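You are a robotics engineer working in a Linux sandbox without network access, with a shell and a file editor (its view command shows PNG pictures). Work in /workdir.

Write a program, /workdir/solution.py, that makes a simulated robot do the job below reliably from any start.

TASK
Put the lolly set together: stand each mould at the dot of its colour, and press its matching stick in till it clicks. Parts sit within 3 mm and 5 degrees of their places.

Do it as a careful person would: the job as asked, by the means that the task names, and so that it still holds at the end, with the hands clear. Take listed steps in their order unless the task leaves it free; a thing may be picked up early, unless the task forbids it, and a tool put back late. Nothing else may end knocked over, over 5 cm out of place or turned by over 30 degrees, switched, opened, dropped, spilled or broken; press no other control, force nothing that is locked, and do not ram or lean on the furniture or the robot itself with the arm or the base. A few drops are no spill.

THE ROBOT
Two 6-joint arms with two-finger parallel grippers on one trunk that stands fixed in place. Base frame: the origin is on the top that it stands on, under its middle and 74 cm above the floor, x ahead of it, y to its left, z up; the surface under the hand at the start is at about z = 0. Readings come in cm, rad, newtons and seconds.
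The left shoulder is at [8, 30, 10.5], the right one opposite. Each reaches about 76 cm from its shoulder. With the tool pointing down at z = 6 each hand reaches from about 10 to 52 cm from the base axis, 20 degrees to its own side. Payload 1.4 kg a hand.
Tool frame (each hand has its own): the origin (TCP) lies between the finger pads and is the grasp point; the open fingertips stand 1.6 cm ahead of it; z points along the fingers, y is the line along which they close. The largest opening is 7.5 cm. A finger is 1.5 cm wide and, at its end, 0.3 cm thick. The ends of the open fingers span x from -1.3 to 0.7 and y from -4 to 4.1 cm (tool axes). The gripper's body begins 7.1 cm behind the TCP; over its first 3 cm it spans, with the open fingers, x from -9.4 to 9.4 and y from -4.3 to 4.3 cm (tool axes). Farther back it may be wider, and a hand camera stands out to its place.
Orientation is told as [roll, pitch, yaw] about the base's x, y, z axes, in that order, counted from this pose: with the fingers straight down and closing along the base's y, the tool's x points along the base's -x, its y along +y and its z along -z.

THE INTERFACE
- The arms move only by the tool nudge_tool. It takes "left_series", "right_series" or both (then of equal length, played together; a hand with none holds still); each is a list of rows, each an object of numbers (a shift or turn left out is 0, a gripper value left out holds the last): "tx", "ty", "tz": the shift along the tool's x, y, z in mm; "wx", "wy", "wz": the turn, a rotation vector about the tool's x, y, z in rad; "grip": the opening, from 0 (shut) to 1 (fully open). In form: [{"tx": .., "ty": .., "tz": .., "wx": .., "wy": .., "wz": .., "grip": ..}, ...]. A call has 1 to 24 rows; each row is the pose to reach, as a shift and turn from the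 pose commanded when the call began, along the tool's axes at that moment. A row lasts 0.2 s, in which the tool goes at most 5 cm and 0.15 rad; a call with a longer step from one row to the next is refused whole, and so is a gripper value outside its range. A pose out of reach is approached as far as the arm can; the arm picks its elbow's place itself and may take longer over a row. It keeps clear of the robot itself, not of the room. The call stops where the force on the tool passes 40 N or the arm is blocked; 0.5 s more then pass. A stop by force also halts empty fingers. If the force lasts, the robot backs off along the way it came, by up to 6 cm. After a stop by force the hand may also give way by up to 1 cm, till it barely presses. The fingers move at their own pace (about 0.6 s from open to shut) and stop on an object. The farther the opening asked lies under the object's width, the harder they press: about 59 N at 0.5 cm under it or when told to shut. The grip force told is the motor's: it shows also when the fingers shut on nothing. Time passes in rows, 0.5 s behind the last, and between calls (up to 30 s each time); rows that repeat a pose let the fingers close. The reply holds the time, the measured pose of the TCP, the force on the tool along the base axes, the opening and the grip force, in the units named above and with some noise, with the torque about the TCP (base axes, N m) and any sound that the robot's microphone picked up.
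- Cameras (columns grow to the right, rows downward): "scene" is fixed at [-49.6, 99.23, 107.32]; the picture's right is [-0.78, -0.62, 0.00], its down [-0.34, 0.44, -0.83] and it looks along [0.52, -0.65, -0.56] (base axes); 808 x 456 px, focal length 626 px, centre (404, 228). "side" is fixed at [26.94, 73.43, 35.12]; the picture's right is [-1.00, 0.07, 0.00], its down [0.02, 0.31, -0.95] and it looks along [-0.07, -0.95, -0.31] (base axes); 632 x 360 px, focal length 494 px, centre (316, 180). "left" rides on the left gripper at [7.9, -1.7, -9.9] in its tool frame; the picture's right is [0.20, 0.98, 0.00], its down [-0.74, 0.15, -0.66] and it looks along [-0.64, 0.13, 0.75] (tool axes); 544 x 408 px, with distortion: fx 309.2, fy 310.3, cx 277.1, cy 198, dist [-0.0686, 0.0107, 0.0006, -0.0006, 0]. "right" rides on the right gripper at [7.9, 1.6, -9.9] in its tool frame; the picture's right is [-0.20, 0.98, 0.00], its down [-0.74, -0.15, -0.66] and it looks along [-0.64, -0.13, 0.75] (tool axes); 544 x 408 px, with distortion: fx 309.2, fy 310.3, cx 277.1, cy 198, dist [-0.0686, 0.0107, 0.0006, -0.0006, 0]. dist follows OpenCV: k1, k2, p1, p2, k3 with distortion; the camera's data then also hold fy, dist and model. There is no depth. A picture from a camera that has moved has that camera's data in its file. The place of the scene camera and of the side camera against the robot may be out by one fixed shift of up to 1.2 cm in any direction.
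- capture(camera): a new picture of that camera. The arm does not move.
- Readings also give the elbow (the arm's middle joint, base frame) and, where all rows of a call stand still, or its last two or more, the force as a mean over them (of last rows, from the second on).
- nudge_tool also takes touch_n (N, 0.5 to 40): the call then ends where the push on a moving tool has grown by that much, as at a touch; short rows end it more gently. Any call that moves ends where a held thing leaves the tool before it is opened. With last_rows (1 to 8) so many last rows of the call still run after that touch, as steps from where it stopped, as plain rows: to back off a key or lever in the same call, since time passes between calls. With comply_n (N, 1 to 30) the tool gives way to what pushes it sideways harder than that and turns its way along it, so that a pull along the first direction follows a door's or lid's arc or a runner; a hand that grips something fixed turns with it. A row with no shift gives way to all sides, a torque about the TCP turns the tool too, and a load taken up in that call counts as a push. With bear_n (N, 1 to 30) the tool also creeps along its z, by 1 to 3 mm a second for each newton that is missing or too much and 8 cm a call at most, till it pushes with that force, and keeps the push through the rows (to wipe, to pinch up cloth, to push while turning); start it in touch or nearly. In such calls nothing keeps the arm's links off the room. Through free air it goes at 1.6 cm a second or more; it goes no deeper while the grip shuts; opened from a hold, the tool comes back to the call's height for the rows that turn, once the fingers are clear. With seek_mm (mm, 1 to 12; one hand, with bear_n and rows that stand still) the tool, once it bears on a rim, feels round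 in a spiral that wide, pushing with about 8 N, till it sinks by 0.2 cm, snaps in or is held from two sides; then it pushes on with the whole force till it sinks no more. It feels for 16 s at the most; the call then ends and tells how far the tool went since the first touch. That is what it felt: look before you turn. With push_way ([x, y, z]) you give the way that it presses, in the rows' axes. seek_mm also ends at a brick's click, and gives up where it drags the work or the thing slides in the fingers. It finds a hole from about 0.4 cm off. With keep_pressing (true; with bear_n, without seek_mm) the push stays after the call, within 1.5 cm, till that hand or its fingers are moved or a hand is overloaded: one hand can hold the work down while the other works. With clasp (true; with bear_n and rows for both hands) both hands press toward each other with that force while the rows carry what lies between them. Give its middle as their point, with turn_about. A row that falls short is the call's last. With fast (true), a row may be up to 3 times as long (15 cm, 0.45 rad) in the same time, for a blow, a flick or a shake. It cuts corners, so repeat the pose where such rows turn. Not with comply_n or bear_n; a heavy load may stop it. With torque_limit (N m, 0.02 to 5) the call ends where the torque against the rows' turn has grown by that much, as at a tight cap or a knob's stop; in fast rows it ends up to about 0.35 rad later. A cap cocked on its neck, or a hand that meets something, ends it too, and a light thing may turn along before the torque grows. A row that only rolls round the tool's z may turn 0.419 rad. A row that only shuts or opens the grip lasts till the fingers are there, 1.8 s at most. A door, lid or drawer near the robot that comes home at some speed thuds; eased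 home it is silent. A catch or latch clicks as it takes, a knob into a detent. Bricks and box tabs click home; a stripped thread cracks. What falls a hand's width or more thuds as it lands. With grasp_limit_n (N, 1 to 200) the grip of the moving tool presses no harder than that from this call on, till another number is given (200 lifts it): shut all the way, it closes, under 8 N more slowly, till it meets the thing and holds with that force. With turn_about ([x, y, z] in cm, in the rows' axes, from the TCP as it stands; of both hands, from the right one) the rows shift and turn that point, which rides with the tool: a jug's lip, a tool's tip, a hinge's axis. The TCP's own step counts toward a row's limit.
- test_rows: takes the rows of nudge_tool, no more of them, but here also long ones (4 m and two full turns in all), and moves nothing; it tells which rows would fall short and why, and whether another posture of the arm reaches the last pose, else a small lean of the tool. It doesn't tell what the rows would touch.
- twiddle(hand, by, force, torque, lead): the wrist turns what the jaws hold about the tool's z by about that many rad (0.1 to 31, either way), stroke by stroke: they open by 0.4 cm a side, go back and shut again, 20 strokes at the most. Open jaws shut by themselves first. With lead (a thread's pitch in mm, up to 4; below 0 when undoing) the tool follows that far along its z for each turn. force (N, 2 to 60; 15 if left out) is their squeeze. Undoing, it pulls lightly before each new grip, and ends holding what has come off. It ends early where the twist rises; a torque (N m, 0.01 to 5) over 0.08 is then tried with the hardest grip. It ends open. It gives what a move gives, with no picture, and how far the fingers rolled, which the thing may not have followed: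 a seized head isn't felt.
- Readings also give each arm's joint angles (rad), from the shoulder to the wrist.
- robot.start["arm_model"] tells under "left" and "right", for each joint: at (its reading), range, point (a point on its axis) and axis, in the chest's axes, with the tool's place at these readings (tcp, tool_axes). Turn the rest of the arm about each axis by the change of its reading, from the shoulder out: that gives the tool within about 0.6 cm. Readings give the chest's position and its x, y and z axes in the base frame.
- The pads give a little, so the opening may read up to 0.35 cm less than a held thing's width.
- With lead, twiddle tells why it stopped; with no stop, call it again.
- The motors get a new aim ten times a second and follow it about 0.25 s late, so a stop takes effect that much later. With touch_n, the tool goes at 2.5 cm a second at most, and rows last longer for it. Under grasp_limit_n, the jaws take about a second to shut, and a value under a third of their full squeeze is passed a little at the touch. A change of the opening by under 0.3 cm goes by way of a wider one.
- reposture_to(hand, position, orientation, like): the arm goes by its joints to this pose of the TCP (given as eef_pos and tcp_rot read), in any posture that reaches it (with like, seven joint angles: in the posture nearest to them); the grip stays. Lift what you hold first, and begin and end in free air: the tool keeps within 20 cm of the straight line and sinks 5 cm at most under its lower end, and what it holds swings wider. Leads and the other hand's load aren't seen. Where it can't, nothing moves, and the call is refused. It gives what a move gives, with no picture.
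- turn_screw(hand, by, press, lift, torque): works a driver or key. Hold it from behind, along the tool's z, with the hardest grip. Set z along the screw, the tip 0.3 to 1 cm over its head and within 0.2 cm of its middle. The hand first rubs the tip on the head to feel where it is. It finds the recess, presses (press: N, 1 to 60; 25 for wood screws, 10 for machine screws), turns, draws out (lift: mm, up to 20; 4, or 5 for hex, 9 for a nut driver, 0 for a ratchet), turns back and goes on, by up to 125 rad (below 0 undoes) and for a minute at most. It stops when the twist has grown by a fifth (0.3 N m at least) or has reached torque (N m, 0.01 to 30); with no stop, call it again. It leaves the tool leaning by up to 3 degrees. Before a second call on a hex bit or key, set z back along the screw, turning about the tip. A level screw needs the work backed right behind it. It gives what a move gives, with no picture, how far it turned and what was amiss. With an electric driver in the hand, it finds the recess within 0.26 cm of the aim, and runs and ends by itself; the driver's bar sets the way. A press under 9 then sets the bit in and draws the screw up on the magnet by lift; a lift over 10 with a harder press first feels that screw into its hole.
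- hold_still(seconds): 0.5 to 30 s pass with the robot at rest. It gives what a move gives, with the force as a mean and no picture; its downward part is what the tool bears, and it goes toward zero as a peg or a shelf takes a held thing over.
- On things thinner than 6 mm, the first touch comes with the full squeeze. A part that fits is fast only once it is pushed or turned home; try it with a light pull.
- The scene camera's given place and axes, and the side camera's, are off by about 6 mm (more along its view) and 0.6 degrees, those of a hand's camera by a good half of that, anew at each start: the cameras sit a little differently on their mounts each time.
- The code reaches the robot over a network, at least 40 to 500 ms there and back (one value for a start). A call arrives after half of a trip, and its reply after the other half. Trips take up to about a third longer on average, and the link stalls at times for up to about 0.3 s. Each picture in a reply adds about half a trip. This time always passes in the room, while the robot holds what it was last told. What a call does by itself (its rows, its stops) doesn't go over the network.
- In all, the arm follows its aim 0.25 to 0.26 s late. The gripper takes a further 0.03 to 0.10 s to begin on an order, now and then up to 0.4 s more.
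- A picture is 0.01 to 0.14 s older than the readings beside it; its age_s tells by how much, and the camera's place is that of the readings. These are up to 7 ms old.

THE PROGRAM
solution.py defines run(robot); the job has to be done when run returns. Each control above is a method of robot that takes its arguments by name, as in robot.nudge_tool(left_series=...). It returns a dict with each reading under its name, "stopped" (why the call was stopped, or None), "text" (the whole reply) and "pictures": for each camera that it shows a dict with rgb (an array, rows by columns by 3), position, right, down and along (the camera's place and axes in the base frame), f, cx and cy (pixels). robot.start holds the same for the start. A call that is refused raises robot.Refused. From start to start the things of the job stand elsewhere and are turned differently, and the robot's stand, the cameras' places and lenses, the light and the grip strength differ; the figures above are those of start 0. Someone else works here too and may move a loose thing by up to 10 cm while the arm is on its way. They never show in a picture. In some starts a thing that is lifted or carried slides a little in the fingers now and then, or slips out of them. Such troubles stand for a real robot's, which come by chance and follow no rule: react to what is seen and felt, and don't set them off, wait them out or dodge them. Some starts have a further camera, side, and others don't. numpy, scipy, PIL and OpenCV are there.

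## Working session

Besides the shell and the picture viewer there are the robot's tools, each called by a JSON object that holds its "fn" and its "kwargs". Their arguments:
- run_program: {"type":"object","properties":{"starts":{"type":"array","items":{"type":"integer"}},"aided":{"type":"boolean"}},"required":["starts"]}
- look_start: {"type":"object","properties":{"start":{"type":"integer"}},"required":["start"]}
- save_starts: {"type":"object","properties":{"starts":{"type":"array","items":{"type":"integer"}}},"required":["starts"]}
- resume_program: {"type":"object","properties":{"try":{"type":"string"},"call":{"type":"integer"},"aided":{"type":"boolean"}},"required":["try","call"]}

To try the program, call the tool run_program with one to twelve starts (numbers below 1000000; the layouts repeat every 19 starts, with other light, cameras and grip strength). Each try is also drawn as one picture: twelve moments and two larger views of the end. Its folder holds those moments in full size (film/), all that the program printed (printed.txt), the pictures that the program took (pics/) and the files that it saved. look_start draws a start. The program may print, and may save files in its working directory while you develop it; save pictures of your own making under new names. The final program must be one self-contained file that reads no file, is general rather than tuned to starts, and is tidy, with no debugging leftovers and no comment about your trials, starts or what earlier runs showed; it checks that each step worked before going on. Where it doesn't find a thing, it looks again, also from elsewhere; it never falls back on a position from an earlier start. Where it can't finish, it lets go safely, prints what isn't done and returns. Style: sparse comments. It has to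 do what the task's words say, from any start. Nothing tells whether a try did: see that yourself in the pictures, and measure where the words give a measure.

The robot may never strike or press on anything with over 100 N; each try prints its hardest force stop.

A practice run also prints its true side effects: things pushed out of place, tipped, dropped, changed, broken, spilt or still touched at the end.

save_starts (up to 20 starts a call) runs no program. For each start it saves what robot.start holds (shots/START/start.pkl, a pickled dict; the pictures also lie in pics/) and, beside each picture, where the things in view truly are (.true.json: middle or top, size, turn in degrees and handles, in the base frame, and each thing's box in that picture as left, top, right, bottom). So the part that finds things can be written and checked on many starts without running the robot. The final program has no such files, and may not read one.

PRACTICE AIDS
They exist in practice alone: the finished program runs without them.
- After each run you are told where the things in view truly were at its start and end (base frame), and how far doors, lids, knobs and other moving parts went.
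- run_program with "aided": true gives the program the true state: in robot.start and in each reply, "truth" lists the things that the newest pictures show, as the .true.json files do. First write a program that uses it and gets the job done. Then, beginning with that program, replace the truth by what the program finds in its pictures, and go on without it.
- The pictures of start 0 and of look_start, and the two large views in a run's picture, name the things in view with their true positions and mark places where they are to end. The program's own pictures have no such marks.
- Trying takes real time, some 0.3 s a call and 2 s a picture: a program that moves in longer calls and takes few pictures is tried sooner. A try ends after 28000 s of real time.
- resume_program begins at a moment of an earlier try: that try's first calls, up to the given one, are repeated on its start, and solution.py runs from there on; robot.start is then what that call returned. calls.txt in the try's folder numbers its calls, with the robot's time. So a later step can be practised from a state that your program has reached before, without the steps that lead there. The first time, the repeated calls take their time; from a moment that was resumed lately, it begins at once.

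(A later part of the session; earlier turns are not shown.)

```bash
cd /workdir/src; sed -n 1,420p d_job.py
```

```text
# ---------------------------------------------------------------- grips

Grip = namedtuple('Grip', 'arm tool opening girth')  # tool is the tool's pose in the part's frame

TOP_GRIP = {'mould': tool([0, 0, -0.3], 0, 10), 'stick': tool([0, 0, 2.9], 0, 15)}
SIDE_GRIP_HEIGHTS = {'mould': (-6.6, -7.6, -5.6, -4.0, -2.5, -1.2), 'stick': (-3.4, -4.4, 2.6)}


def gripped_solid(kind, grip):
    return next(P for P in SHAPES[kind][::-1] if P[:, 2].min() < grip[2, 3] < P[:, 2].max())


def girth(kind, grip):
    return np.ptp(gripped_solid(kind, grip) @ grip[:3, 1])


def from_top(grip):
    return grip[2, 2] < -0.75 and grip[2, 3] > -2 and abs(grip[1, 1]) > 0.7


def leaves_top_free(kind, grip):
    return grip[2, 3] < (-5.0 if kind == 'mould' else -2.6) and grip[2, 0] < -0.6 and grip[2, 2] > -0.2


def grips(kind, T):
    """Ways to grip a part at T, each with a cost."""
    if tilt(T[:3, 2]) < 40:
        for flip, lean in product((np.eye(4), HALF_TURN), (0, 10, -8)):
            yield flip @ TOP_GRIP[kind] @ pose(ry(-lean)), abs(lean) / 20
        return
    lowest = apply(T, np.vstack(SHAPES[kind]))[:, 2].min()
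    for across in (T[:3, 0], -T[:3, 0], T[:3, 1], -T[:3, 1]):
        if abs(across[2]) > 0.72:
            continue
        down = across * across[2] - UP
        down /= norm(down)
        R = np.c_[np.cross(across, down), across, down]
        for rank, height in enumerate(SIDE_GRIP_HEIGHTS[kind]):
            p = apply(T, [0, 0, height])
            back = max(0.5, lowest + 2.05 - p[2])
            for lean in (15, 0, 30, 45, -15) if back < 1.3 else ():
                yield inv(T) @ pose(R @ ry(-lean), p - back * down), 0.2 * rank + abs(lean - 15) / 40 + abs(across[2])


# ---------------------------------------------------------------- the job

PARKED = {'left': tool([24, 32, 18], -20), 'right': tool([22, -34, 18], 20)}
SURVEY = {'left': [((35, 18, 3), -80), ((35, 6, 3), -80)],
          'right': [((34, -16, 3), 0), ((35, -45, 8), -70), ((42, -45, 8), -55)]}
SEARCH_SPOTS = [*product((18, 32, 44), range(-56, 33, 14)), (6, -48), (6, -12), (6, 12)]
MEETING_POINT = [24, -1, 17]
SPARE_SPOTS = [(19, 0), (19, 10), (19, -10)]


class Job:
    def __init__(self, robot):
        self.robot = robot
        readings = dict(robot.start)
        self.left, self.right = self.arms = [Arm(robot, side, readings) for side in ('left', 'right')]
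        self.parts = {}  # poses of loose parts, by (kind, colour)
        self.last_seen = {}
        self.rails = {}
        self.fitted = set()
        self.stand = self.slots = None
        self.setbacks = 0

    # ---- what is known

    def seat(self, colour):
        return self.stand @ shift(0, self.slots[colour], SEAT_Z)

    def known(self):
        return {**self.parts, **{key: self.seat(key[1]) for key in self.fitted}}

    def solids(self, keep):
        return [P for key, T in self.known().items() if keep(*key) for P in placed(T, SHAPES[key[0]])]

    def obstacles(self, but=None):
        stand = [] if self.stand is None else [apply(self.stand, block(9.4, 23.6, 0, PLATE_Z))]
        return self.solids(lambda *key: key != but) + stand + list(self.rails.values())

    def others(self, view, kind, colour):
        """Pixels to ignore when looking for a part: the hand, and its like-coloured mate and dot."""
        solids = self.solids(lambda k, c: c == colour and k != kind)
        if self.stand is not None:
            solids.append(apply(self.stand, DOT[0] + [DOT_X, self.slots[colour], 0]))
        return view.hiding(solids)

    def landing(self, origin, way):
        """Where a line down from above comes to just over the table or a known thing."""
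        relief = Relief(self.obstacles(), 0.6, 0)
        points = (origin + way * (z - origin[2]) / min(way[2], -0.02) for z in range(14, 0, -1))
        return next(p for p in points if relief.clearance(p[None]) < 2.5)

    def note(self, kind, colour, T):
        self.parts[kind, colour] = T
        self.last_seen[kind, colour] = middle(kind, T)
        if in_holder(kind, T) and T[2, 3] < SEAT_Z - 0.7:
            self.rails[colour] = apply(T, RAIL)

    # ---- looking

    def see_stand(self, arm, view):
        hidden, seated = view.hidden, {}
        if arm.load:
            kind, _, held = arm.load
            hidden = view.hiding(placed(arm.pose @ held, SHAPES[kind]), 4)
        for kind, colour in self.fitted:
            seated.setdefault(colour, []).extend(placed(shift(0, self.slots[colour], SEAT_Z), SHAPES[kind][:2]))
        guesses = stand_guesses(view, self.slots)
        if self.slots:
            guesses = guesses[:1] + [(self.stand, self.slots, ())]
        fits = [(*fit_stand(view, T, slots, seated, hidden, dots), slots) for T, slots, dots in guesses]
        T, share, slots = max(fits, key=lambda fit: fit[1], default=(None, 0, None))
        if share < 0.5 or tilt(T[:3, 2]) > 10:
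            return False
        self.stand, self.slots = arm.level(view, T), slots
        return True

    def see_part(self, view, kind, colour, near=0.5, anew=0.7):
        """Updates a part's pose if it fits the picture well enough near its last place, or anew."""
        hidden, score = self.others(view, kind, colour), 0
        if (kind, colour) in self.parts:
            T, score = track_part(view, kind, colour, self.parts[kind, colour], hidden)
        if score < near:
            T, rival = find_part(view, kind, colour, hidden)
            if rival < max(anew, score + 0.15):
                return False
        self.note(kind, colour, T)
        return True

    def see_load(self, arm, view, floor=-9.0, fresh=False):
        """Measures how the held part sits in the fingers; the last measure stays unless it has slid."""
        kind, colour, held = arm.load
        closing, loose = abs(held[1, :3]) > 0.7, 3 if fresh else 1
        sigma = np.append(np.where(closing, 0.01 * loose, 0.6), np.where(closing, 6.0, 0.15 * loose))
        before, hidden = arm.pose @ held, self.others(view, kind, colour)
        if (view.cover(placed(before, SHAPES[kind])) & ~hidden).sum() < 1500:
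            return before
        T, share = best_of(fit_part(view, kind, colour, before, sigma, hidden, floor, reaches=reaches)
                           for reaches in ((4, 3, 2), (20, 12, 8, 5, 3, 2)))
        if share < 0.5:
            slid = [arm.pose @ pose(ry(angle), [x, 0, z]) @ held
                    for angle, x, z in product(range(-40, 41, 8), (-1, 0, 1), (-1, 0, 1))]
            seen = view.masks[colour] & ~hidden
            slid.sort(key=lambda S: -overlap(view.cover(placed(S, SHAPES[kind])) & ~hidden, seen))
            T, share = best_of([(T, share)] + [fit_part(view, kind, colour, S, sigma, hidden, floor) for S in slid[:4]])
        if fresh and kind == 'mould':
            T, share = best_of([(T, share + 0.1), fit_part(view, kind, colour, T @ END_FOR_END, sigma, hidden, floor)])
        if share < 0.35:
            raise Setback(f'the {colour} {kind} is not seen in the hand')
        rim, tip = ring(4.8, 2.6, 0), np.array([[0, 0, -LENGTH[kind]]])
        rim_moved, tip_moved = (norm(view.project(apply(T, P)) - view.project(apply(before, P)), axis=1).mean()
                                for P in (rim, tip))
        tip_shows = apply(T, tip)[0, 2] > floor + 0.1 and view.shows(view.project(apply(T, tip)), hidden)[0]
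        if fresh or rim_moved > 2 or tip_shows and tip_moved > 1:
            arm.load = kind, colour, inv(arm.pose) @ T
        return arm.pose @ arm.load[2]

    def look_at(self, arm, spot, yaw):
        """Takes a picture with the spot just over the fingers."""
        goal = tool([*spot[:2], 23 if arm.load else 18], yaw) @ shift(x=6)
        for _ in range(2):
            camera = arm.leaning(goal) @ arm.mount
            sight = camera[:3, :3] @ [0, -0.3, 1]
            seen = camera[:3, 3] + sight * (spot[2] - camera[2, 3]) / min(sight[2], -0.4)
            goal = shift(*(spot - seen)[:2]) @ goal
        self.travel(arm, arm.leaning(goal, most=40), floor=3.5 if arm.load else SEAT_Z + 4.5)
        return arm.look()

    def lookouts(self, arm, spot, turns):
        """Pictures of a spot from the sides that the arm reaches."""
        for turn in turns:
            try:
                yield self.look_at(arm, spot, heading(spot - arm.base) + turn + 7 * (self.setbacks % 3))
            except OutOfReach:
                pass

    def sweep(self, first, arms):
        """Pictures of the whole table, beginning around a given spot."""
        spots = sorted((np.array([x, y, 2.0]) for x, y in SEARCH_SPOTS), key=lambda spot: norm(spot - first))
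        turns = (0, -60, 60)
        for spot, turn in [(self.landing(first, -UP), t) for t in turns] + [(s, t) for t in turns for s in spots]:
            arm = min(arms, key=lambda arm: norm(spot - arm.base))
            for view in self.lookouts(arm, spot, [turn]):
                yield arm, view

    def survey(self):
        for arm in self.arms:
            arm.calibrate(self.robot.start['pictures'][arm.side])
            arm.move(arm.leaning(shift(z=18 - arm.pose[2, 3]) @ arm.pose))
        for arm, kind in zip(self.arms, SHAPES):
            for spot, yaw in SURVEY[arm.side]:
                view = self.look_at(arm, np.array(spot), yaw)
                if arm is self.right and self.stand is None:
                    self.see_stand(arm, view)
                for colour in COLOURS:
                    if (kind, colour) in self.parts:
                        self.see_part(view, kind, colour, 0.8, 0.8)
                    elif not self.see_part(view, kind, colour, anew=0.55):
                        self.last_seen[kind, colour] = np.array(spot)
        if self.stand is None:
            self.find_stand()

    def find_stand(self):
        first = np.array(SURVEY['right'][0][0]) if self.stand is None else self.stand[:3, 3]
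        for arm, view in self.sweep(first, [self.right]):
            if self.see_stand(arm, view):
                return view
        raise Setback('the stand is not found')

    def view_slot(self, colour):
        view = self.look_at(self.right, self.seat(colour)[:3, 3] - 2 * UP, self.facing())
        if not self.see_stand(self.right, view):
            self.find_stand()
            view = self.look_at(self.right, self.seat(colour)[:3, 3] - 2 * UP, self.facing())
            self.see_stand(self.right, view)
        return view

    def see_seated(self, kind, colour):
        """The pose of a part that shows at or just over its seat, else None."""
        view, seat = self.view_slot(colour), self.seat(colour)
        floor = seat[2, 3] - (0.65 if kind == 'stick' else SEAT_Z - PLATE_Z - 0.3)
        T, share = fit_part(view, kind, colour, seat, [0.04, 0.1, 0.5, 2, 2, 3], view.hidden, floor)
        top = view.cover([apply(T, SHAPES['stick'][1])]) & ~view.hidden
        return T if share > 0.45 and (kind == 'mould' or overlap(top & view.masks[colour], top) > 0.75) else None

    def facing(self):
        """The yaw that faces the row of slots from the right arm's side."""
        across = self.stand[:3, 0]
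        return heading(across * np.sign(across @ (self.stand[:3, 3] - self.right.base)))

    def sights(self, arm, view, kind, colour):
        """The blobs in a picture that could be a lost part."""
        self.see_stand(arm, view)
        hidden, mate = self.others(view, kind, colour), 'stick' if kind == 'mould' else 'mould'
        if (mate, colour) in self.known():
            T, score = track_part(view, mate, colour, self.known()[mate, colour], view.hidden)
            if score > 0.35:
                hidden = hidden | view.hiding(placed(T, SHAPES[mate]))
        return [(view, blob, hidden) for blob in sorted(view.blobs(colour, hidden, 150), key=lambda b: -b.sum())
                if on_table(view.at_height(centroid(blob), 3))]

    def study(self, arm, kind, colour, spot):
        """Looks at a spot from several sides for a lost part."""
        found = []
        for view in self.lookouts(arm, spot, (-50, 50, 0)):
            sights = self.sights(arm, view, kind, colour)
            found += sorted(sights, key=lambda s: norm(centroid(s[1]) - view.project(spot)) / s[1].sum() ** 0.5)[:1]
        T, score = solve_part(found, kind, colour) if len(found) > 1 else (None, 0)
        if score > 0.55 and on_table(middle(kind, T)):
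            self.note(kind, colour, T)
        return (kind, colour) in self.parts

    def search(self, kind, colour):
        if norm((self.last_seen[kind, colour] - self.seat(colour)[:3, 3])[:2]) < 5:
            T = self.see_seated(kind, colour)
            if T is not None:
                return self.note(kind, colour, T)
        studied = []
        for arm, view in self.sweep(self.last_seen[kind, colour], self.arms):
            for _, blob, _ in self.sights(arm, view, kind, colour):
                spot = self.landing(view.T[:3, 3], view.ray(centroid(blob)))
                if sum(norm(spot - other) < 5 for other in studied) < 2:
                    studied.append(spot)
                    if self.study(arm, kind, colour, spot):
                        return
        raise NotFound(f'the {colour} {kind} is not found')

    # ---- moving about

    def travel(self, arm, goal, opening=None, alone=True, floor=3.5):
        """Goes up, across and down, clear of all known things and of the other hand."""
        other = self.left if arm is self.right else self.right
        route = arm.route(goal)
        if alone and min(norm((T - other.pose)[:2, 3]) for T in route) < 28:
            self.park(other)
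        relief, points = Relief(self.obstacles(), 2.0, floor), arm.points()
        height = max(T[2, 3] + 1.2 - relief.clearance(apply(T, points)) for T in route)
        way = []
        for T in route:
            with suppress(OutOfReach):
                way.append(arm.leaning(shift(z=height - T[2, 3]) @ T) if T[2, 3] < height else T)
        arm.move(*way, goal, grip=opening)
        arm.tare()

    def park(self, arm):
        goal = arm.leaning(shift(z=5 if arm.load else 0) @ PARKED[arm.side])
        if apart(arm.pose, goal)[0] > 3:
            self.travel(arm, goal, alone=False)

    def either_way(self, arm, T, grip):
        """Of a part's two like poses, the one that the arm grips with the least turn of its wrist."""
        out = T[:3, 3] - arm.base
        return min((T, T @ HALF_TURN), key=lambda P: (P @ grip)[:3, 0] @ out)

    # ---- fetching

    def plan_grip(self, kind, colour):
        """The best grip that an arm reaches and that has room for the fingers."""
        T, options = self.parts[kind, colour], []
        floor = apply(T, np.vstack(SHAPES[kind]))[:, 2].min()
        for margin, tight in ((0.4, 0), (0, 1.5)):
            relief = Relief(self.obstacles((kind, colour)), margin, floor)
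            for grip, cost in grips(kind, T):
                size, G = girth(kind, grip), T @ grip
                own = [apply(T, P) for P in SHAPES[kind] if P is not gripped_solid(kind, grip)]
                room = 9 if from_top(grip) else Relief(own, 0.2, -9).clearance(apply(G, hand_points(size)))
                for rank, spare in enumerate((2.6, 1.6, 0.8)):
                    clear = min(room, relief.clearance(apply(G, hand_points(size + spare))))
                    for arm in self.arms if clear > -0.7 else ():
                        direct = from_top(grip) if arm is self.right else leaves_top_free(kind, grip)
                        twist = 1 + G[:3, 0] @ (G[:3, 3] - arm.base) / norm(G[:3, 3] - arm.base)
                        total = cost + tight + 0.3 * rank + 3 * max(0, 0.1 - clear) + 0.2 * twist + 2 * (not direct)
                        options.append((total, Grip(arm, grip, size + spare, size)))
        for _, grip in sorted(options, key=lambda option: option[0]):
            with suppress(OutOfReach):
                if all(grip.arm.reaches(T @ grip.tool @ pose(rz(turn))) for turn in (-5, 5)):
                    grip.arm.leaning(shift(z=7) @ T @ grip.tool, most=20)
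                    return grip
        raise Setback(f'there is no way to grip the {colour} {kind}')

    def watch(self, arm, kind, colour, near):
        """Looks again at the part to pick and at its neighbours; gives how far it has moved."""
        view, before = arm.look(), self.parts[kind, colour]
        if not self.see_part(view, kind, colour, near):
            del self.parts[kind, colour]
            raise Setback(f'the {colour} {kind} is not where it was')
        for key, T in list(self.parts.items()):
            if key != (kind, colour) and view.shows(view.project([middle(key[0], T)]), view.hidden)[0]:
                self.see_part(view, *key, near=0.7)
        return apart(before, self.parts[kind, colour])

    def grasp(self, kind, colour):
        def goal(height):
            G = self.parts[kind, colour] @ grip.tool
            away = UP - G[:3, 1] * G[2, 1]
            aside = max(0, apply(inv(grip.tool), middle(kind, np.eye(4)))[0] - 1) if height > 5 else 0
            return arm.leaning(shift(*(height * away / norm(away))) @ G @ shift(x=aside))

        for look in range(4):
            grip = self.plan_grip(kind, colour)
            arm = grip.arm
            distance, angle = apart(arm.pose, goal(7))
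            if look and distance < 2 and angle < 15:
                break
            self.travel(arm, goal(7), grip.opening)
            self.watch(arm, kind, colour, 0.45)
        if abs(arm.width - grip.opening) > 0.3:
            arm.open(grip.opening)
        for height in (3.5, 0, 0):
            arm.reach_to(goal(height))
            distance, angle = self.watch(arm, kind, colour, 0.3)
            if distance > 1.5 or angle > 15:
                raise Setback(f'the {colour} {kind} has moved')
            if apart(arm.pose, goal(0))[0] < 0.3:
                break
        arm.take(kind, colour, self.parts.pop((kind, colour)), grip.girth)
        return arm

    def lift(self, arm):
        kind, _, held = arm.load
        start, T = arm.pose, arm.pose @ held
        upright = from_top(inv(held))
        for rise in (2, 4, 6.5):
            way = T[:3, 2] if upright else UP
            arm.nudge(arm.leaning(shift(*(rise * way)) @ start, T[:3, 3] - 0.8 * UP))
        self.see_load(arm, arm.look(), T[2, 3] if upright and kind == 'stick' else -9, True)

    def lay_down(self, arm):
        """Puts the load on the free table between the arms, where the left hand can take it."""
        kind, colour, held = arm.load
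        relief, points, options = Relief(self.obstacles(), 3, 0), arm.points(), []
        for (rank, spot), yaw, lean in product(enumerate(SPARE_SPOTS), range(-180, 180, 15), range(0, 61, 15)):
            G = tool([*spot, 0], yaw, lean)
            G[2, 3] = -apply(G, points)[:, 2].min()
            T = G @ held
            turn = abs((heading(T[:3, 2]) + 240) % 360 - 180)
            if relief.clearance(apply(G, points)) > -0.1:
                options.append((middle(kind, T)[2] + turn / 60 + 0.3 * rank, G))
        goal = next((G for _, G in sorted(options, key=lambda option: option[0]) if arm.reaches(G)), None)
        if goal is None:
            raise Setback(f'there is no room to put the {colour} {kind} down')
        self.travel(arm, arm.leaning(shift(z=4) @ goal))
        arm.reach_to(shift(z=0.1) @ goal)
        self.let_go(arm, 7.5)

    def let_go(self, arm, opening):
        kind, colour, held = arm.load
        self.note(kind, colour, arm.pose @ held)
        arm.open(opening)
        arm.move(arm.leaning(shift(z=4.5) @ arm.pose), step=1.5)

    def meeting(self):
        """The pose of the left hand's load at which the right hand can take it from the top."""
        left, right = self.arms
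        kind, colour, held = left.load
        quarter = min(range(4), key=lambda k: (rz(90 * k) @ held[2, :3])[1])
        relief = Relief(self.obstacles(), 2.0, 0)
        for tip in (55, 45, 65, 35, 75):
            T = pose(rx(tip) @ rz(90 * quarter), MEETING_POINT)
            if (T @ TOP_GRIP[kind])[:3, 0] @ [1, 0, 1] > 0:
                T, held, quarter = T @ HALF_TURN, held @ HALF_TURN, quarter + 2
            points = np.vstack([apply(T @ inv(held), left.points()), apply(T @ TOP_GRIP[kind], hand_points(5))])
            T = shift(z=max(0, 1.5 - relief.clearance(points))) @ T
            if left.reaches(T @ inv(held)) and all(right.reaches(T @ TOP_GRIP[kind] @ shift(z=z)) for z in (0, -5)):
                left.load = kind, colour, held
                return T
        raise Setback(f'the {colour} {kind} cannot be handed over')

    def hand_over(self):
        left, right = self.arms
        self.travel(left, self.meeting() @ inv(left.load[2]))
        T = self.see_load(left, left.look())
        kind, colour, held = left.load
        hand = placed(inv(held), hand_solids(left.width)) if kind == 'mould' else []
        self.travel(right, right.leaning(T @ TOP_GRIP[kind] @ shift(2.5, 0, -9)), 4.8, alone=False)
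        for back in (4.5, 0, 0):
            view = right.look()
            hidden, near = view.hiding(placed(T, hand)), grown(silhouette(view, kind, T), 30)
```

```bash
cd /workdir/src; sed -n 420,610p d_job.py; cat z_dev.py
```

```text
            hidden, near = view.hiding(placed(T, hand)), grown(silhouette(view, kind, T), 30)
            blobs = [blob for blob in view.blobs(colour, view.hidden, 300) if (blob & near).any()]
            guesses = [T] + [centred(view, kind, T, blob, hidden)[0] for blob in blobs]
            for _ in range(2):
                fits = [fit_part(view, kind, colour, G, [1, 1, 1, 6, 6, 6], view.hiding(placed(G, hand)))
                        for G in guesses]
                guesses = [G for G, _ in fits]
            T, share = best_of(fits)
            if share < 0.5:
                raise Setback(f'the {colour} {kind} is not seen for the handover')
            right.reach_to(T @ TOP_GRIP[kind] @ shift(back / 5, 0, -back))
        right.take(kind, colour, T, girth(kind, TOP_GRIP[kind]))
        left.open(7.5)
        left.move(left.pose @ shift(2, 0, -6))
        self.see_load(right, right.look(), fresh=True)
        self.park(left)

    def fetch(self, kind, colour):
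        """Gets a part into the right hand, held from the top."""
        for _ in range(9):
            holder = next((arm for arm in self.arms if arm.load), None)
            if holder is self.right and from_top(inv(holder.load[2])):
                return
            if holder is self.left and leaves_top_free(kind, inv(holder.load[2])):
                self.hand_over()
            elif holder:
                self.lay_down(holder)
            else:
                if (kind, colour) not in self.parts:
                    self.search(kind, colour)
                arm = self.grasp(kind, colour)
                if not self.entered(arm):
                    self.lift(arm)
        raise Setback(f'the {colour} {kind} cannot be fetched')

    # ---- fitting

    def offset(self):
        """The pose of the right hand's load in its seat's frame."""
        _, colour, held = self.right.load
        return inv(self.either_way(self.right, self.seat(colour), inv(held))) @ self.right.pose @ held

    def entered(self, arm, within=3.0):
        """Whether the arm holds a stick that is in its mould, within so much of its seat."""
        if arm is not self.right or not arm.load or arm.load[0] != 'stick':
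            return False
        off = self.offset()
        return norm(off[:2, 3]) < 2 and -1 < off[2, 3] < within and tilt(off[:3, 2]) < 25

    def over_seat(self, height):
        """The right tool's pose that holds its load so high over the seat."""
        kind, colour, held = self.right.load
        seat = self.either_way(self.right, self.seat(colour), inv(held))
        mouth = PLATE_Z - SEAT_Z if kind == 'mould' else 0
        pivot = apply(seat, [0, 0, max(mouth, height - LENGTH[kind])])
        return self.right.leaning(seat @ shift(z=height) @ inv(held), pivot)

    def measure(self, needed=True):
        view, before = self.right.look(), self.seat(self.right.load[1])
        if not self.see_stand(self.right, view) and needed:
            raise Setback('the stand is not seen')
        if apart(before, self.seat(self.right.load[1]))[0] > 2:
            raise Setback('the stand has moved')
        self.see_load(self.right, view, self.stand[2, 3] + PLATE_Z + 0.2)
        return self.offset()

    def step_to(self, height, firm=1.0):
        self.right.nudge(self.over_seat(height), firm)
        off = self.measure()
        if norm(apply(off, [0, 0, -3])[:2]) > 1.3:
            raise Setback('the part is beside its place')
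        return off

    def line_up(self, high, low, point, within, firm=1.0):
        """Creeps down between two heights till a point of the load is over its place."""
        for height in np.linspace(high, low, 6):
            off = self.step_to(height, firm)
            if (abs(apply(off, [0, 0, point])[:2]) < within).all() and abs(heading(off[:3, 0])) < 1.5:
                break

    def approach(self, height):
        self.see_load(self.right, self.view_slot(self.right.load[1]))
        self.travel(self.right, self.over_seat(height))
        self.measure(needed=False)

    def stand_mould(self):
        self.approach(8.5)
        for _ in range(3):
            self.step_to(7.2)
            self.line_up(6.5, 6.0, -8.8, [0.13, 0.08])
            if self.step_to(4.2)[2, 3] > 5.0:
                continue
            for height in (2.5, 1.2, 0.4, -0.4):
                off = self.step_to(height)
            if off[2, 3] < 0.4:
                return self.let_go(self.right, 4.2)
        raise Setback('the mould does not go in')

    def press_stick(self):
        arm = self.right
        arm.clicked = False
        if not self.entered(arm):
            self.approach(7.7)
            self.line_up(6.9, 6.3, -5.75, [0.4, 0.3])
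            for height in (4.5, 3.2, 2.0):
                self.step_to(height, 2)
            self.line_up(1.4, 0.9, -0.7, [0.12, 0.08], 2)
        for depth in (0.3, -0.3, -0.8, -1.3, -1.8, -2.3):
            if not arm.clicked:
                self.step_to(depth, 2.5)
        arm.move(arm.pose)
        self.let_go(arm, 3.0)
        return arm.clicked

    def in_seat(self, kind, colour, within):
        T = self.see_seated(kind, colour)
        return T is not None and apart(self.seat(colour), T)[0] < within and apart(self.seat(colour), T)[1] < 5

    def fit(self, kind, colour):
        """Brings a part to its seat, going on from wherever a setback has left it."""
        key, presses, misses, clicked = (kind, colour), 0, 0, False
        for attempt in range(8):
            try:
                if attempt % 3 == 2:
                    self.empty_hands()
                self.fetch(kind, colour)
                if kind == 'mould':
                    self.stand_mould()
                else:
                    clicked, presses = self.press_stick() or clicked, presses + 1
                home = self.in_seat(kind, colour, 0.6 if clicked else 0.35)
                if home and (kind == 'mould' or clicked or presses > 2):
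                    del self.parts[key]
                    self.fitted.add(key)
                    return
                raise Setback(f'the {colour} {kind} is not home')
            except (Setback, self.robot.Refused, LinAlgError) as setback:
                print('Trying again:', setback)
                self.regroup(key)
                misses += isinstance(setback, NotFound)
                if misses == 2:
                    break
        self.empty_hands()

    def regroup(self, key):
        """Brings both hands up into free air after a setback."""
        self.setbacks += 1
        for arm in self.arms[::-1]:
            with suppress(Setback, self.robot.Refused):
                if self.entered(arm, 1.1):  # lifting it would draw the mould up too
                    self.let_go(arm, 3.0)
                elif not arm.load and arm.pose[2, 3] < 17:
                    arm.move(arm.leaning(arm.pose @ shift(z=-4)), step=1.5)
                for _ in range(3):
                    if arm.pose[2, 3] < (18 if arm.load else 14):
                        arm.move(arm.leaning(shift(z=3.5) @ arm.pose), step=1.5)
                if not arm.load and arm.width < 7:
                    arm.open(7.5)
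            if arm.dropped_at is not None:
                self.last_seen[key], arm.dropped_at = arm.dropped_at, None

    def empty_hands(self):
        for arm in self.arms:
            if arm.load:
                with suppress(Setback, self.robot.Refused):
                    self.lay_down(arm)

    def run(self):
        self.survey()
        order = sorted(COLOURS, key=lambda colour: -self.seat(colour)[1, 3])
        for _, kind, colour in product(range(2), SHAPES, order):
            ready = kind == 'mould' or ('mould', colour) in self.fitted
            if ready and (kind, colour) not in self.fitted and not any(arm.load for arm in self.arms):
                self.fit(kind, colour)


def run(robot):
    job = Job(robot)
    try:
        job.run()
    except Exception as error:
        print('Stopped:', error)
        job.empty_hands()
    for arm in job.arms:
        with suppress(Setback, robot.Refused):
            job.park(arm)
    undone = [f'{colour} {kind}' for kind, colour in product(SHAPES, COLOURS) if (kind, colour) not in job.fitted]
    print('Not in place: ' + ', '.join(undone) if undone else 'The lolly set is together.')


# ======== dev hooks
import os, traceback, time
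np.set_printoptions(precision=2, suppress=True, linewidth=200)
_moves = []; _f = None; _n = [0]; _truth = {}
def tr(*a):
    _f.write(' '.join(str(x) for x in a) + '\n'); _f.flush()
def pv(T): return f'{T[:3,3]} {np.degrees(rotvec(T))}'
DROPS = {}; PRESET = False; _job = []; _rng = []
def _inject(robot, name, k):
    if name != 'nudge_tool': return
    (key, rows), = k.items(); arm = getattr(_job[0], key.split('_')[0])
    if not arm.load or 'grip' in rows[0] or all(a.load for a in _job[0].arms): return
    kind = arm.load[0]
    if not DROPS.get(kind): return
    if not _rng: _rng.append(np.random.default_rng(int(abs(sum(robot.start['left_eef_pos']) * 1000 + robot.start['pictures']['left']['rgb'][::7, ::7].sum()))))
    for i in range(len(rows)):
        if _rng[0].random() < (1 / 110 if kind == 'mould' else 1 / 110):
            DROPS[kind] -= 1
            rows = rows[:min(i + 1, 16)]; last = rows[-1]
            r = robot.nudge_tool(**{key: rows + [dict(last, grip=min(1, (arm.width + 1.2) / 7.5))] * 4})
            r = robot.nudge_tool(**{key: [dict(tx=0, grip=0)] * 4})
            _print(f'#{_n[0]} INJECT', arm.load[:2], arm.side, np.round(r[arm.side + '_eef_pos'])); tr(f'#{_n[0]} INJECT', arm.load[:2], arm.side, r[arm.side + '_eef_pos'])
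            r['stopped'] = 'injected'; return r
class Spy:
    def __init__(s, r): s.r = r; s.start = r.start; s.Refused = r.Refused
    def __getattr__(s, name):
        def call(**k):
            r = _inject(s.r, name, k) or getattr(s.r, name)(**k); _n[0] += 1
            for t in r.get('truth', []) or []: _truth[t['name']] = t
            if name != 'capture':
                ex = [l for l in r['text'].split('\n') if l and not l.startswith(('left_', 'right_', 'time', 'chest')) and 'joints allow' not in l]
                if ex or r['stopped']: tr(f'  #{_n[0]} TEXT', r['stopped'], ex)
            return r
        return call
def wrap(owner, name, after):
    old = getattr(owner, name) if not isinstance(owner, dict) else owner[name]
    def new(*a, **k):
        r = old(*a, **k); after(r, *a, **k); return r
    if isinstance(owner, dict): owner[name] = new
    else: setattr(owner, name, new)
def announce(owner, name):
    old = getattr(owner, name)
    def new(s, *a, **k):
        tr(f'#{_n[0]} t={s.left.readings["time"]} == {name}', [x.side if isinstance(x, Arm) else x for x in a if isinstance(x, (str, Arm))]); return old(s, *a, **k)
    setattr(owner, name, new)
def _played(r, s, aims, grip=None, **k):
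    R = s.read(); A = aims[-1]; _moves.append((s.side, A, R, s.readings[s.side + '_joint angles'], s.readings[s.side + '_wrist_force'], s.readings[s.side + '_torque'], len(aims), _n[0]))
    tr(f'  #{_n[0]} {s.side[0]} n={len(aims)} at {R[:3,3]} off {R[:3,3]-A[:3,3]} {np.degrees(rotvec(R[:3,:3]@A[:3,:3].T))} F {np.array(s.readings[s.side+"_wrist_force"])} w {s.width}', k or '')
wrap(Arm, 'play', _played)
wrap(Job, '__init__', lambda r, s, robot: _job.append(s))
_views = []
def _looked(v, s): v.n = _n[0]; v.side = s.side; v.gains = s.gains; v.hid0 = np.packbits(v.hidden); v.marks = []; _flush(); _views.append(v)
wrap(Arm, 'look', _looked)
def _flush(keep=3):
    while len(_views) > keep:
        v = _views.pop(0); S = 2
        a = cv2.resize(np.clip(v.image[..., ::-1], 0, 255).astype(np.uint8), None, fx=S, fy=S, interpolation=cv2.INTER_CUBIC)
        for uv, col in v.marks:
            for u in (uv + .5) * S - .5:
                if abs(u).max() < 5000: cv2.circle(a, (int(round(u[0])), int(round(u[1]))), 1, col, -1)
        os.makedirs('ov', exist_ok=True); cv2.imwrite(f'ov/{v.n:03d}.jpg', a, [1, 88])
def mark(v, P, col):
    if hasattr(v, 'marks'): v.marks.append((v.project(P), col))
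def mark_part(v, kind, T, col=(255, 255, 0)): mark(v, apply(T, v.outline(SHAPES[kind], T)[0]), col)
_last = {}
wrap(globals(), 'fit_part', lambda r, v, kind, *a, **k: _last.update(part=r, view=v, kind=kind))
wrap(globals(), 'best_of', lambda r, *a: _last.update(best=r))
def _preset(r, s):
    if PRESET:
        for c in COLOURS: s.parts.pop(('mould', c), None); s.fitted.add(('mould', c))
        s.last_seen['stick', 'red'] = np.array([26, -7, 23.])
wrap(Job, 'survey', _preset)
_vlog = []; _depth = [0]
def vlog(name):
    old = globals()[name]
    def new(v, *a, **k):
        _depth[0] += 1; T = v.T.copy()
        try: r = old(v, *a, **k)
        finally: _depth[0] -= 1
        if not _depth[0] and hasattr(v, 'n'):
            import zlib
            pk = lambda x: ('mask', zlib.compress(np.packbits(x).tobytes())) if isinstance(x, np.ndarray) and x.dtype == bool and x.ndim == 2 else x
            _vlog.append((name, v.n, v.side, v.gains, T, pk(v.hidden), [pk(x) for x in a], k, r, dict(_truth)))
        return r
    globals()[name] = new
for _name in (): vlog(_name)
wrap(globals(), 'fit_stand', lambda r, *a, **k: _last.setdefault('stands', []).append(round(float(r[1]), 2)))
def _found(r, v, kind, colour, *a, **k):
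    if r[0] is None: return tr(f'  #{_n[0]} find {colour} {kind}: none')
    mark_part(v, kind, r[0]); T = r[0]; t = _truth.get(f'{colour} lolly {kind}')
    tr(f'  #{_n[0]} find {colour} {kind} {r[1]:.2f} mid {middle(kind,T)} zaxis {T[:3,2]} xhead {heading(T[:3,0]):.1f}', (t['centre'], t['yaw']) if t else '')
wrap(globals(), 'find_part', _found)
wrap(globals(), 'track_part', _found)
def _stand(r, s, arm, v):
    t = _truth.get('lolly stand')
    if r:
        mark(v, apply(s.stand, np.vstack([PLATE[0]] + [HOLE[0] + [0, y, 0] for y in SLOT_YS])), (255, 0, 255))
        tr(f'  #{_n[0]} stand {_last.pop("stands", None)} {s.stand[:3,3]} {heading(s.stand[:3,0]):.1f} bend {np.degrees(rotvec(arm.bend))}', (t['centre'], t['yaw'] + 90) if t else '')
    else: tr(f'  #{_n[0]} stand NOT SEEN', _last.pop('stands', None))
wrap(Job, 'see_stand', _stand)
def _load(T, s, arm, v, *a, **k):
    mark_part(v, arm.load[0], T); tr(f'  #{_n[0]} load {_last["best"][1]:.2f} px {(v.cover(placed(T, SHAPES[arm.load[0]])) & ~v.hidden).sum()} tool in part {inv(arm.load[2])[:3,3]} lean {np.degrees(np.arccos(abs(arm.load[2][2,2]))):.1f}')
wrap(Job, 'see_load', _load)
wrap(Job, 'measure', lambda r, s, *a, **k: tr(f'  #{_n[0]} MEASURE {pv(r)} tip {apply(r, [0, 0, -LENGTH[s.right.load[0]]])}'))
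wrap(Arm, 'calibrate', lambda r, s, p: s.calibrated or tr('NOT CALIBRATED', s.side))
wrap(Job, 'plan_grip', lambda g, s, kind, colour: tr(f'  #{_n[0]} PLAN {g.arm.side} at {g.tool[:3,3]} z {g.tool[:3,2]} y {g.tool[:3,1]} open {g.opening:.1f}'))
def _seated(r, s, kind, colour, *a):
    T, share = _last['part']; v = _last['view']; mark_part(v, kind, T)
    def cov(T):
        top = v.cover([apply(T, SHAPES['stick'][1])]) & ~v.hidden; return overlap(top & v.masks[colour], top)
    seat = s.seat(colour); T2, share2 = fit_part(v, 'stick', colour, seat, [0.04, 0.1, 0.5, 2, 2, 3], v.hidden, seat[2, 3] - 0.65)
    tr(f'  #{_n[0]} SEATED {r is not None} {kind} {share:.2f} {pv(inv(s.seat(colour)) @ T)} as stick {share2:.2f} {cov(T2):.2f}')
wrap(Job, 'see_seated', _seated)
def _solved(r, sights, kind, colour):
    for v, _, _ in sights: mark_part(v, kind, r[0], (255, 255, 255))
    tr('  SOLVE', [v.n for v, _, _ in sights]); _found(r, sights[-1][0], kind, colour)
wrap(globals(), 'solve_part', _solved)
for _name in ('survey', 'grasp', 'hand_over', 'stand_mould', 'press_stick', 'let_go', 'fit', 'search', 'study', 'regroup', 'lay_down', 'find_stand', 'park'): announce(Job, _name)
_print = print
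def print(*a):
    if a[0] == 'Stopped:': tr(traceback.format_exc())
    tr(f'#{_n[0]} PRINT', *a); _print(f'#{_n[0]}', *a)
_run = run
def run(robot):
    global _f
    _f = open('trace.txt', 'w'); t0 = time.process_time()
    for t in robot.start.get('truth', []): _truth[t['name']] = t
    if len(robot.start['pictures']) < 2:
        import pickle
        r = robot.hold_still(seconds=0.5)
        pics = {c: robot.capture(camera=c)['pictures'][c] for c in ('left', 'right')}
        old = pickle.load(open('/workdir/runs/017_start63/moves.pkl', 'rb'))[1]
        robot.start.update({**old, **r, 'pictures': pics})
    try: _run(Spy(robot))
    except Exception:
        tr(traceback.format_exc()); print(traceback.format_exc().split('\n')[-2])
    import pickle; pickle.dump((_moves, {k: v for k, v in robot.start.items() if k != 'pictures'}), open('moves.pkl', 'wb'))
    pickle.dump(_vlog, open('vlog.pkl', 'wb'))
    _flush(0); print('calls', _n[0], 'cpu', round(time.process_time() - t0))
```

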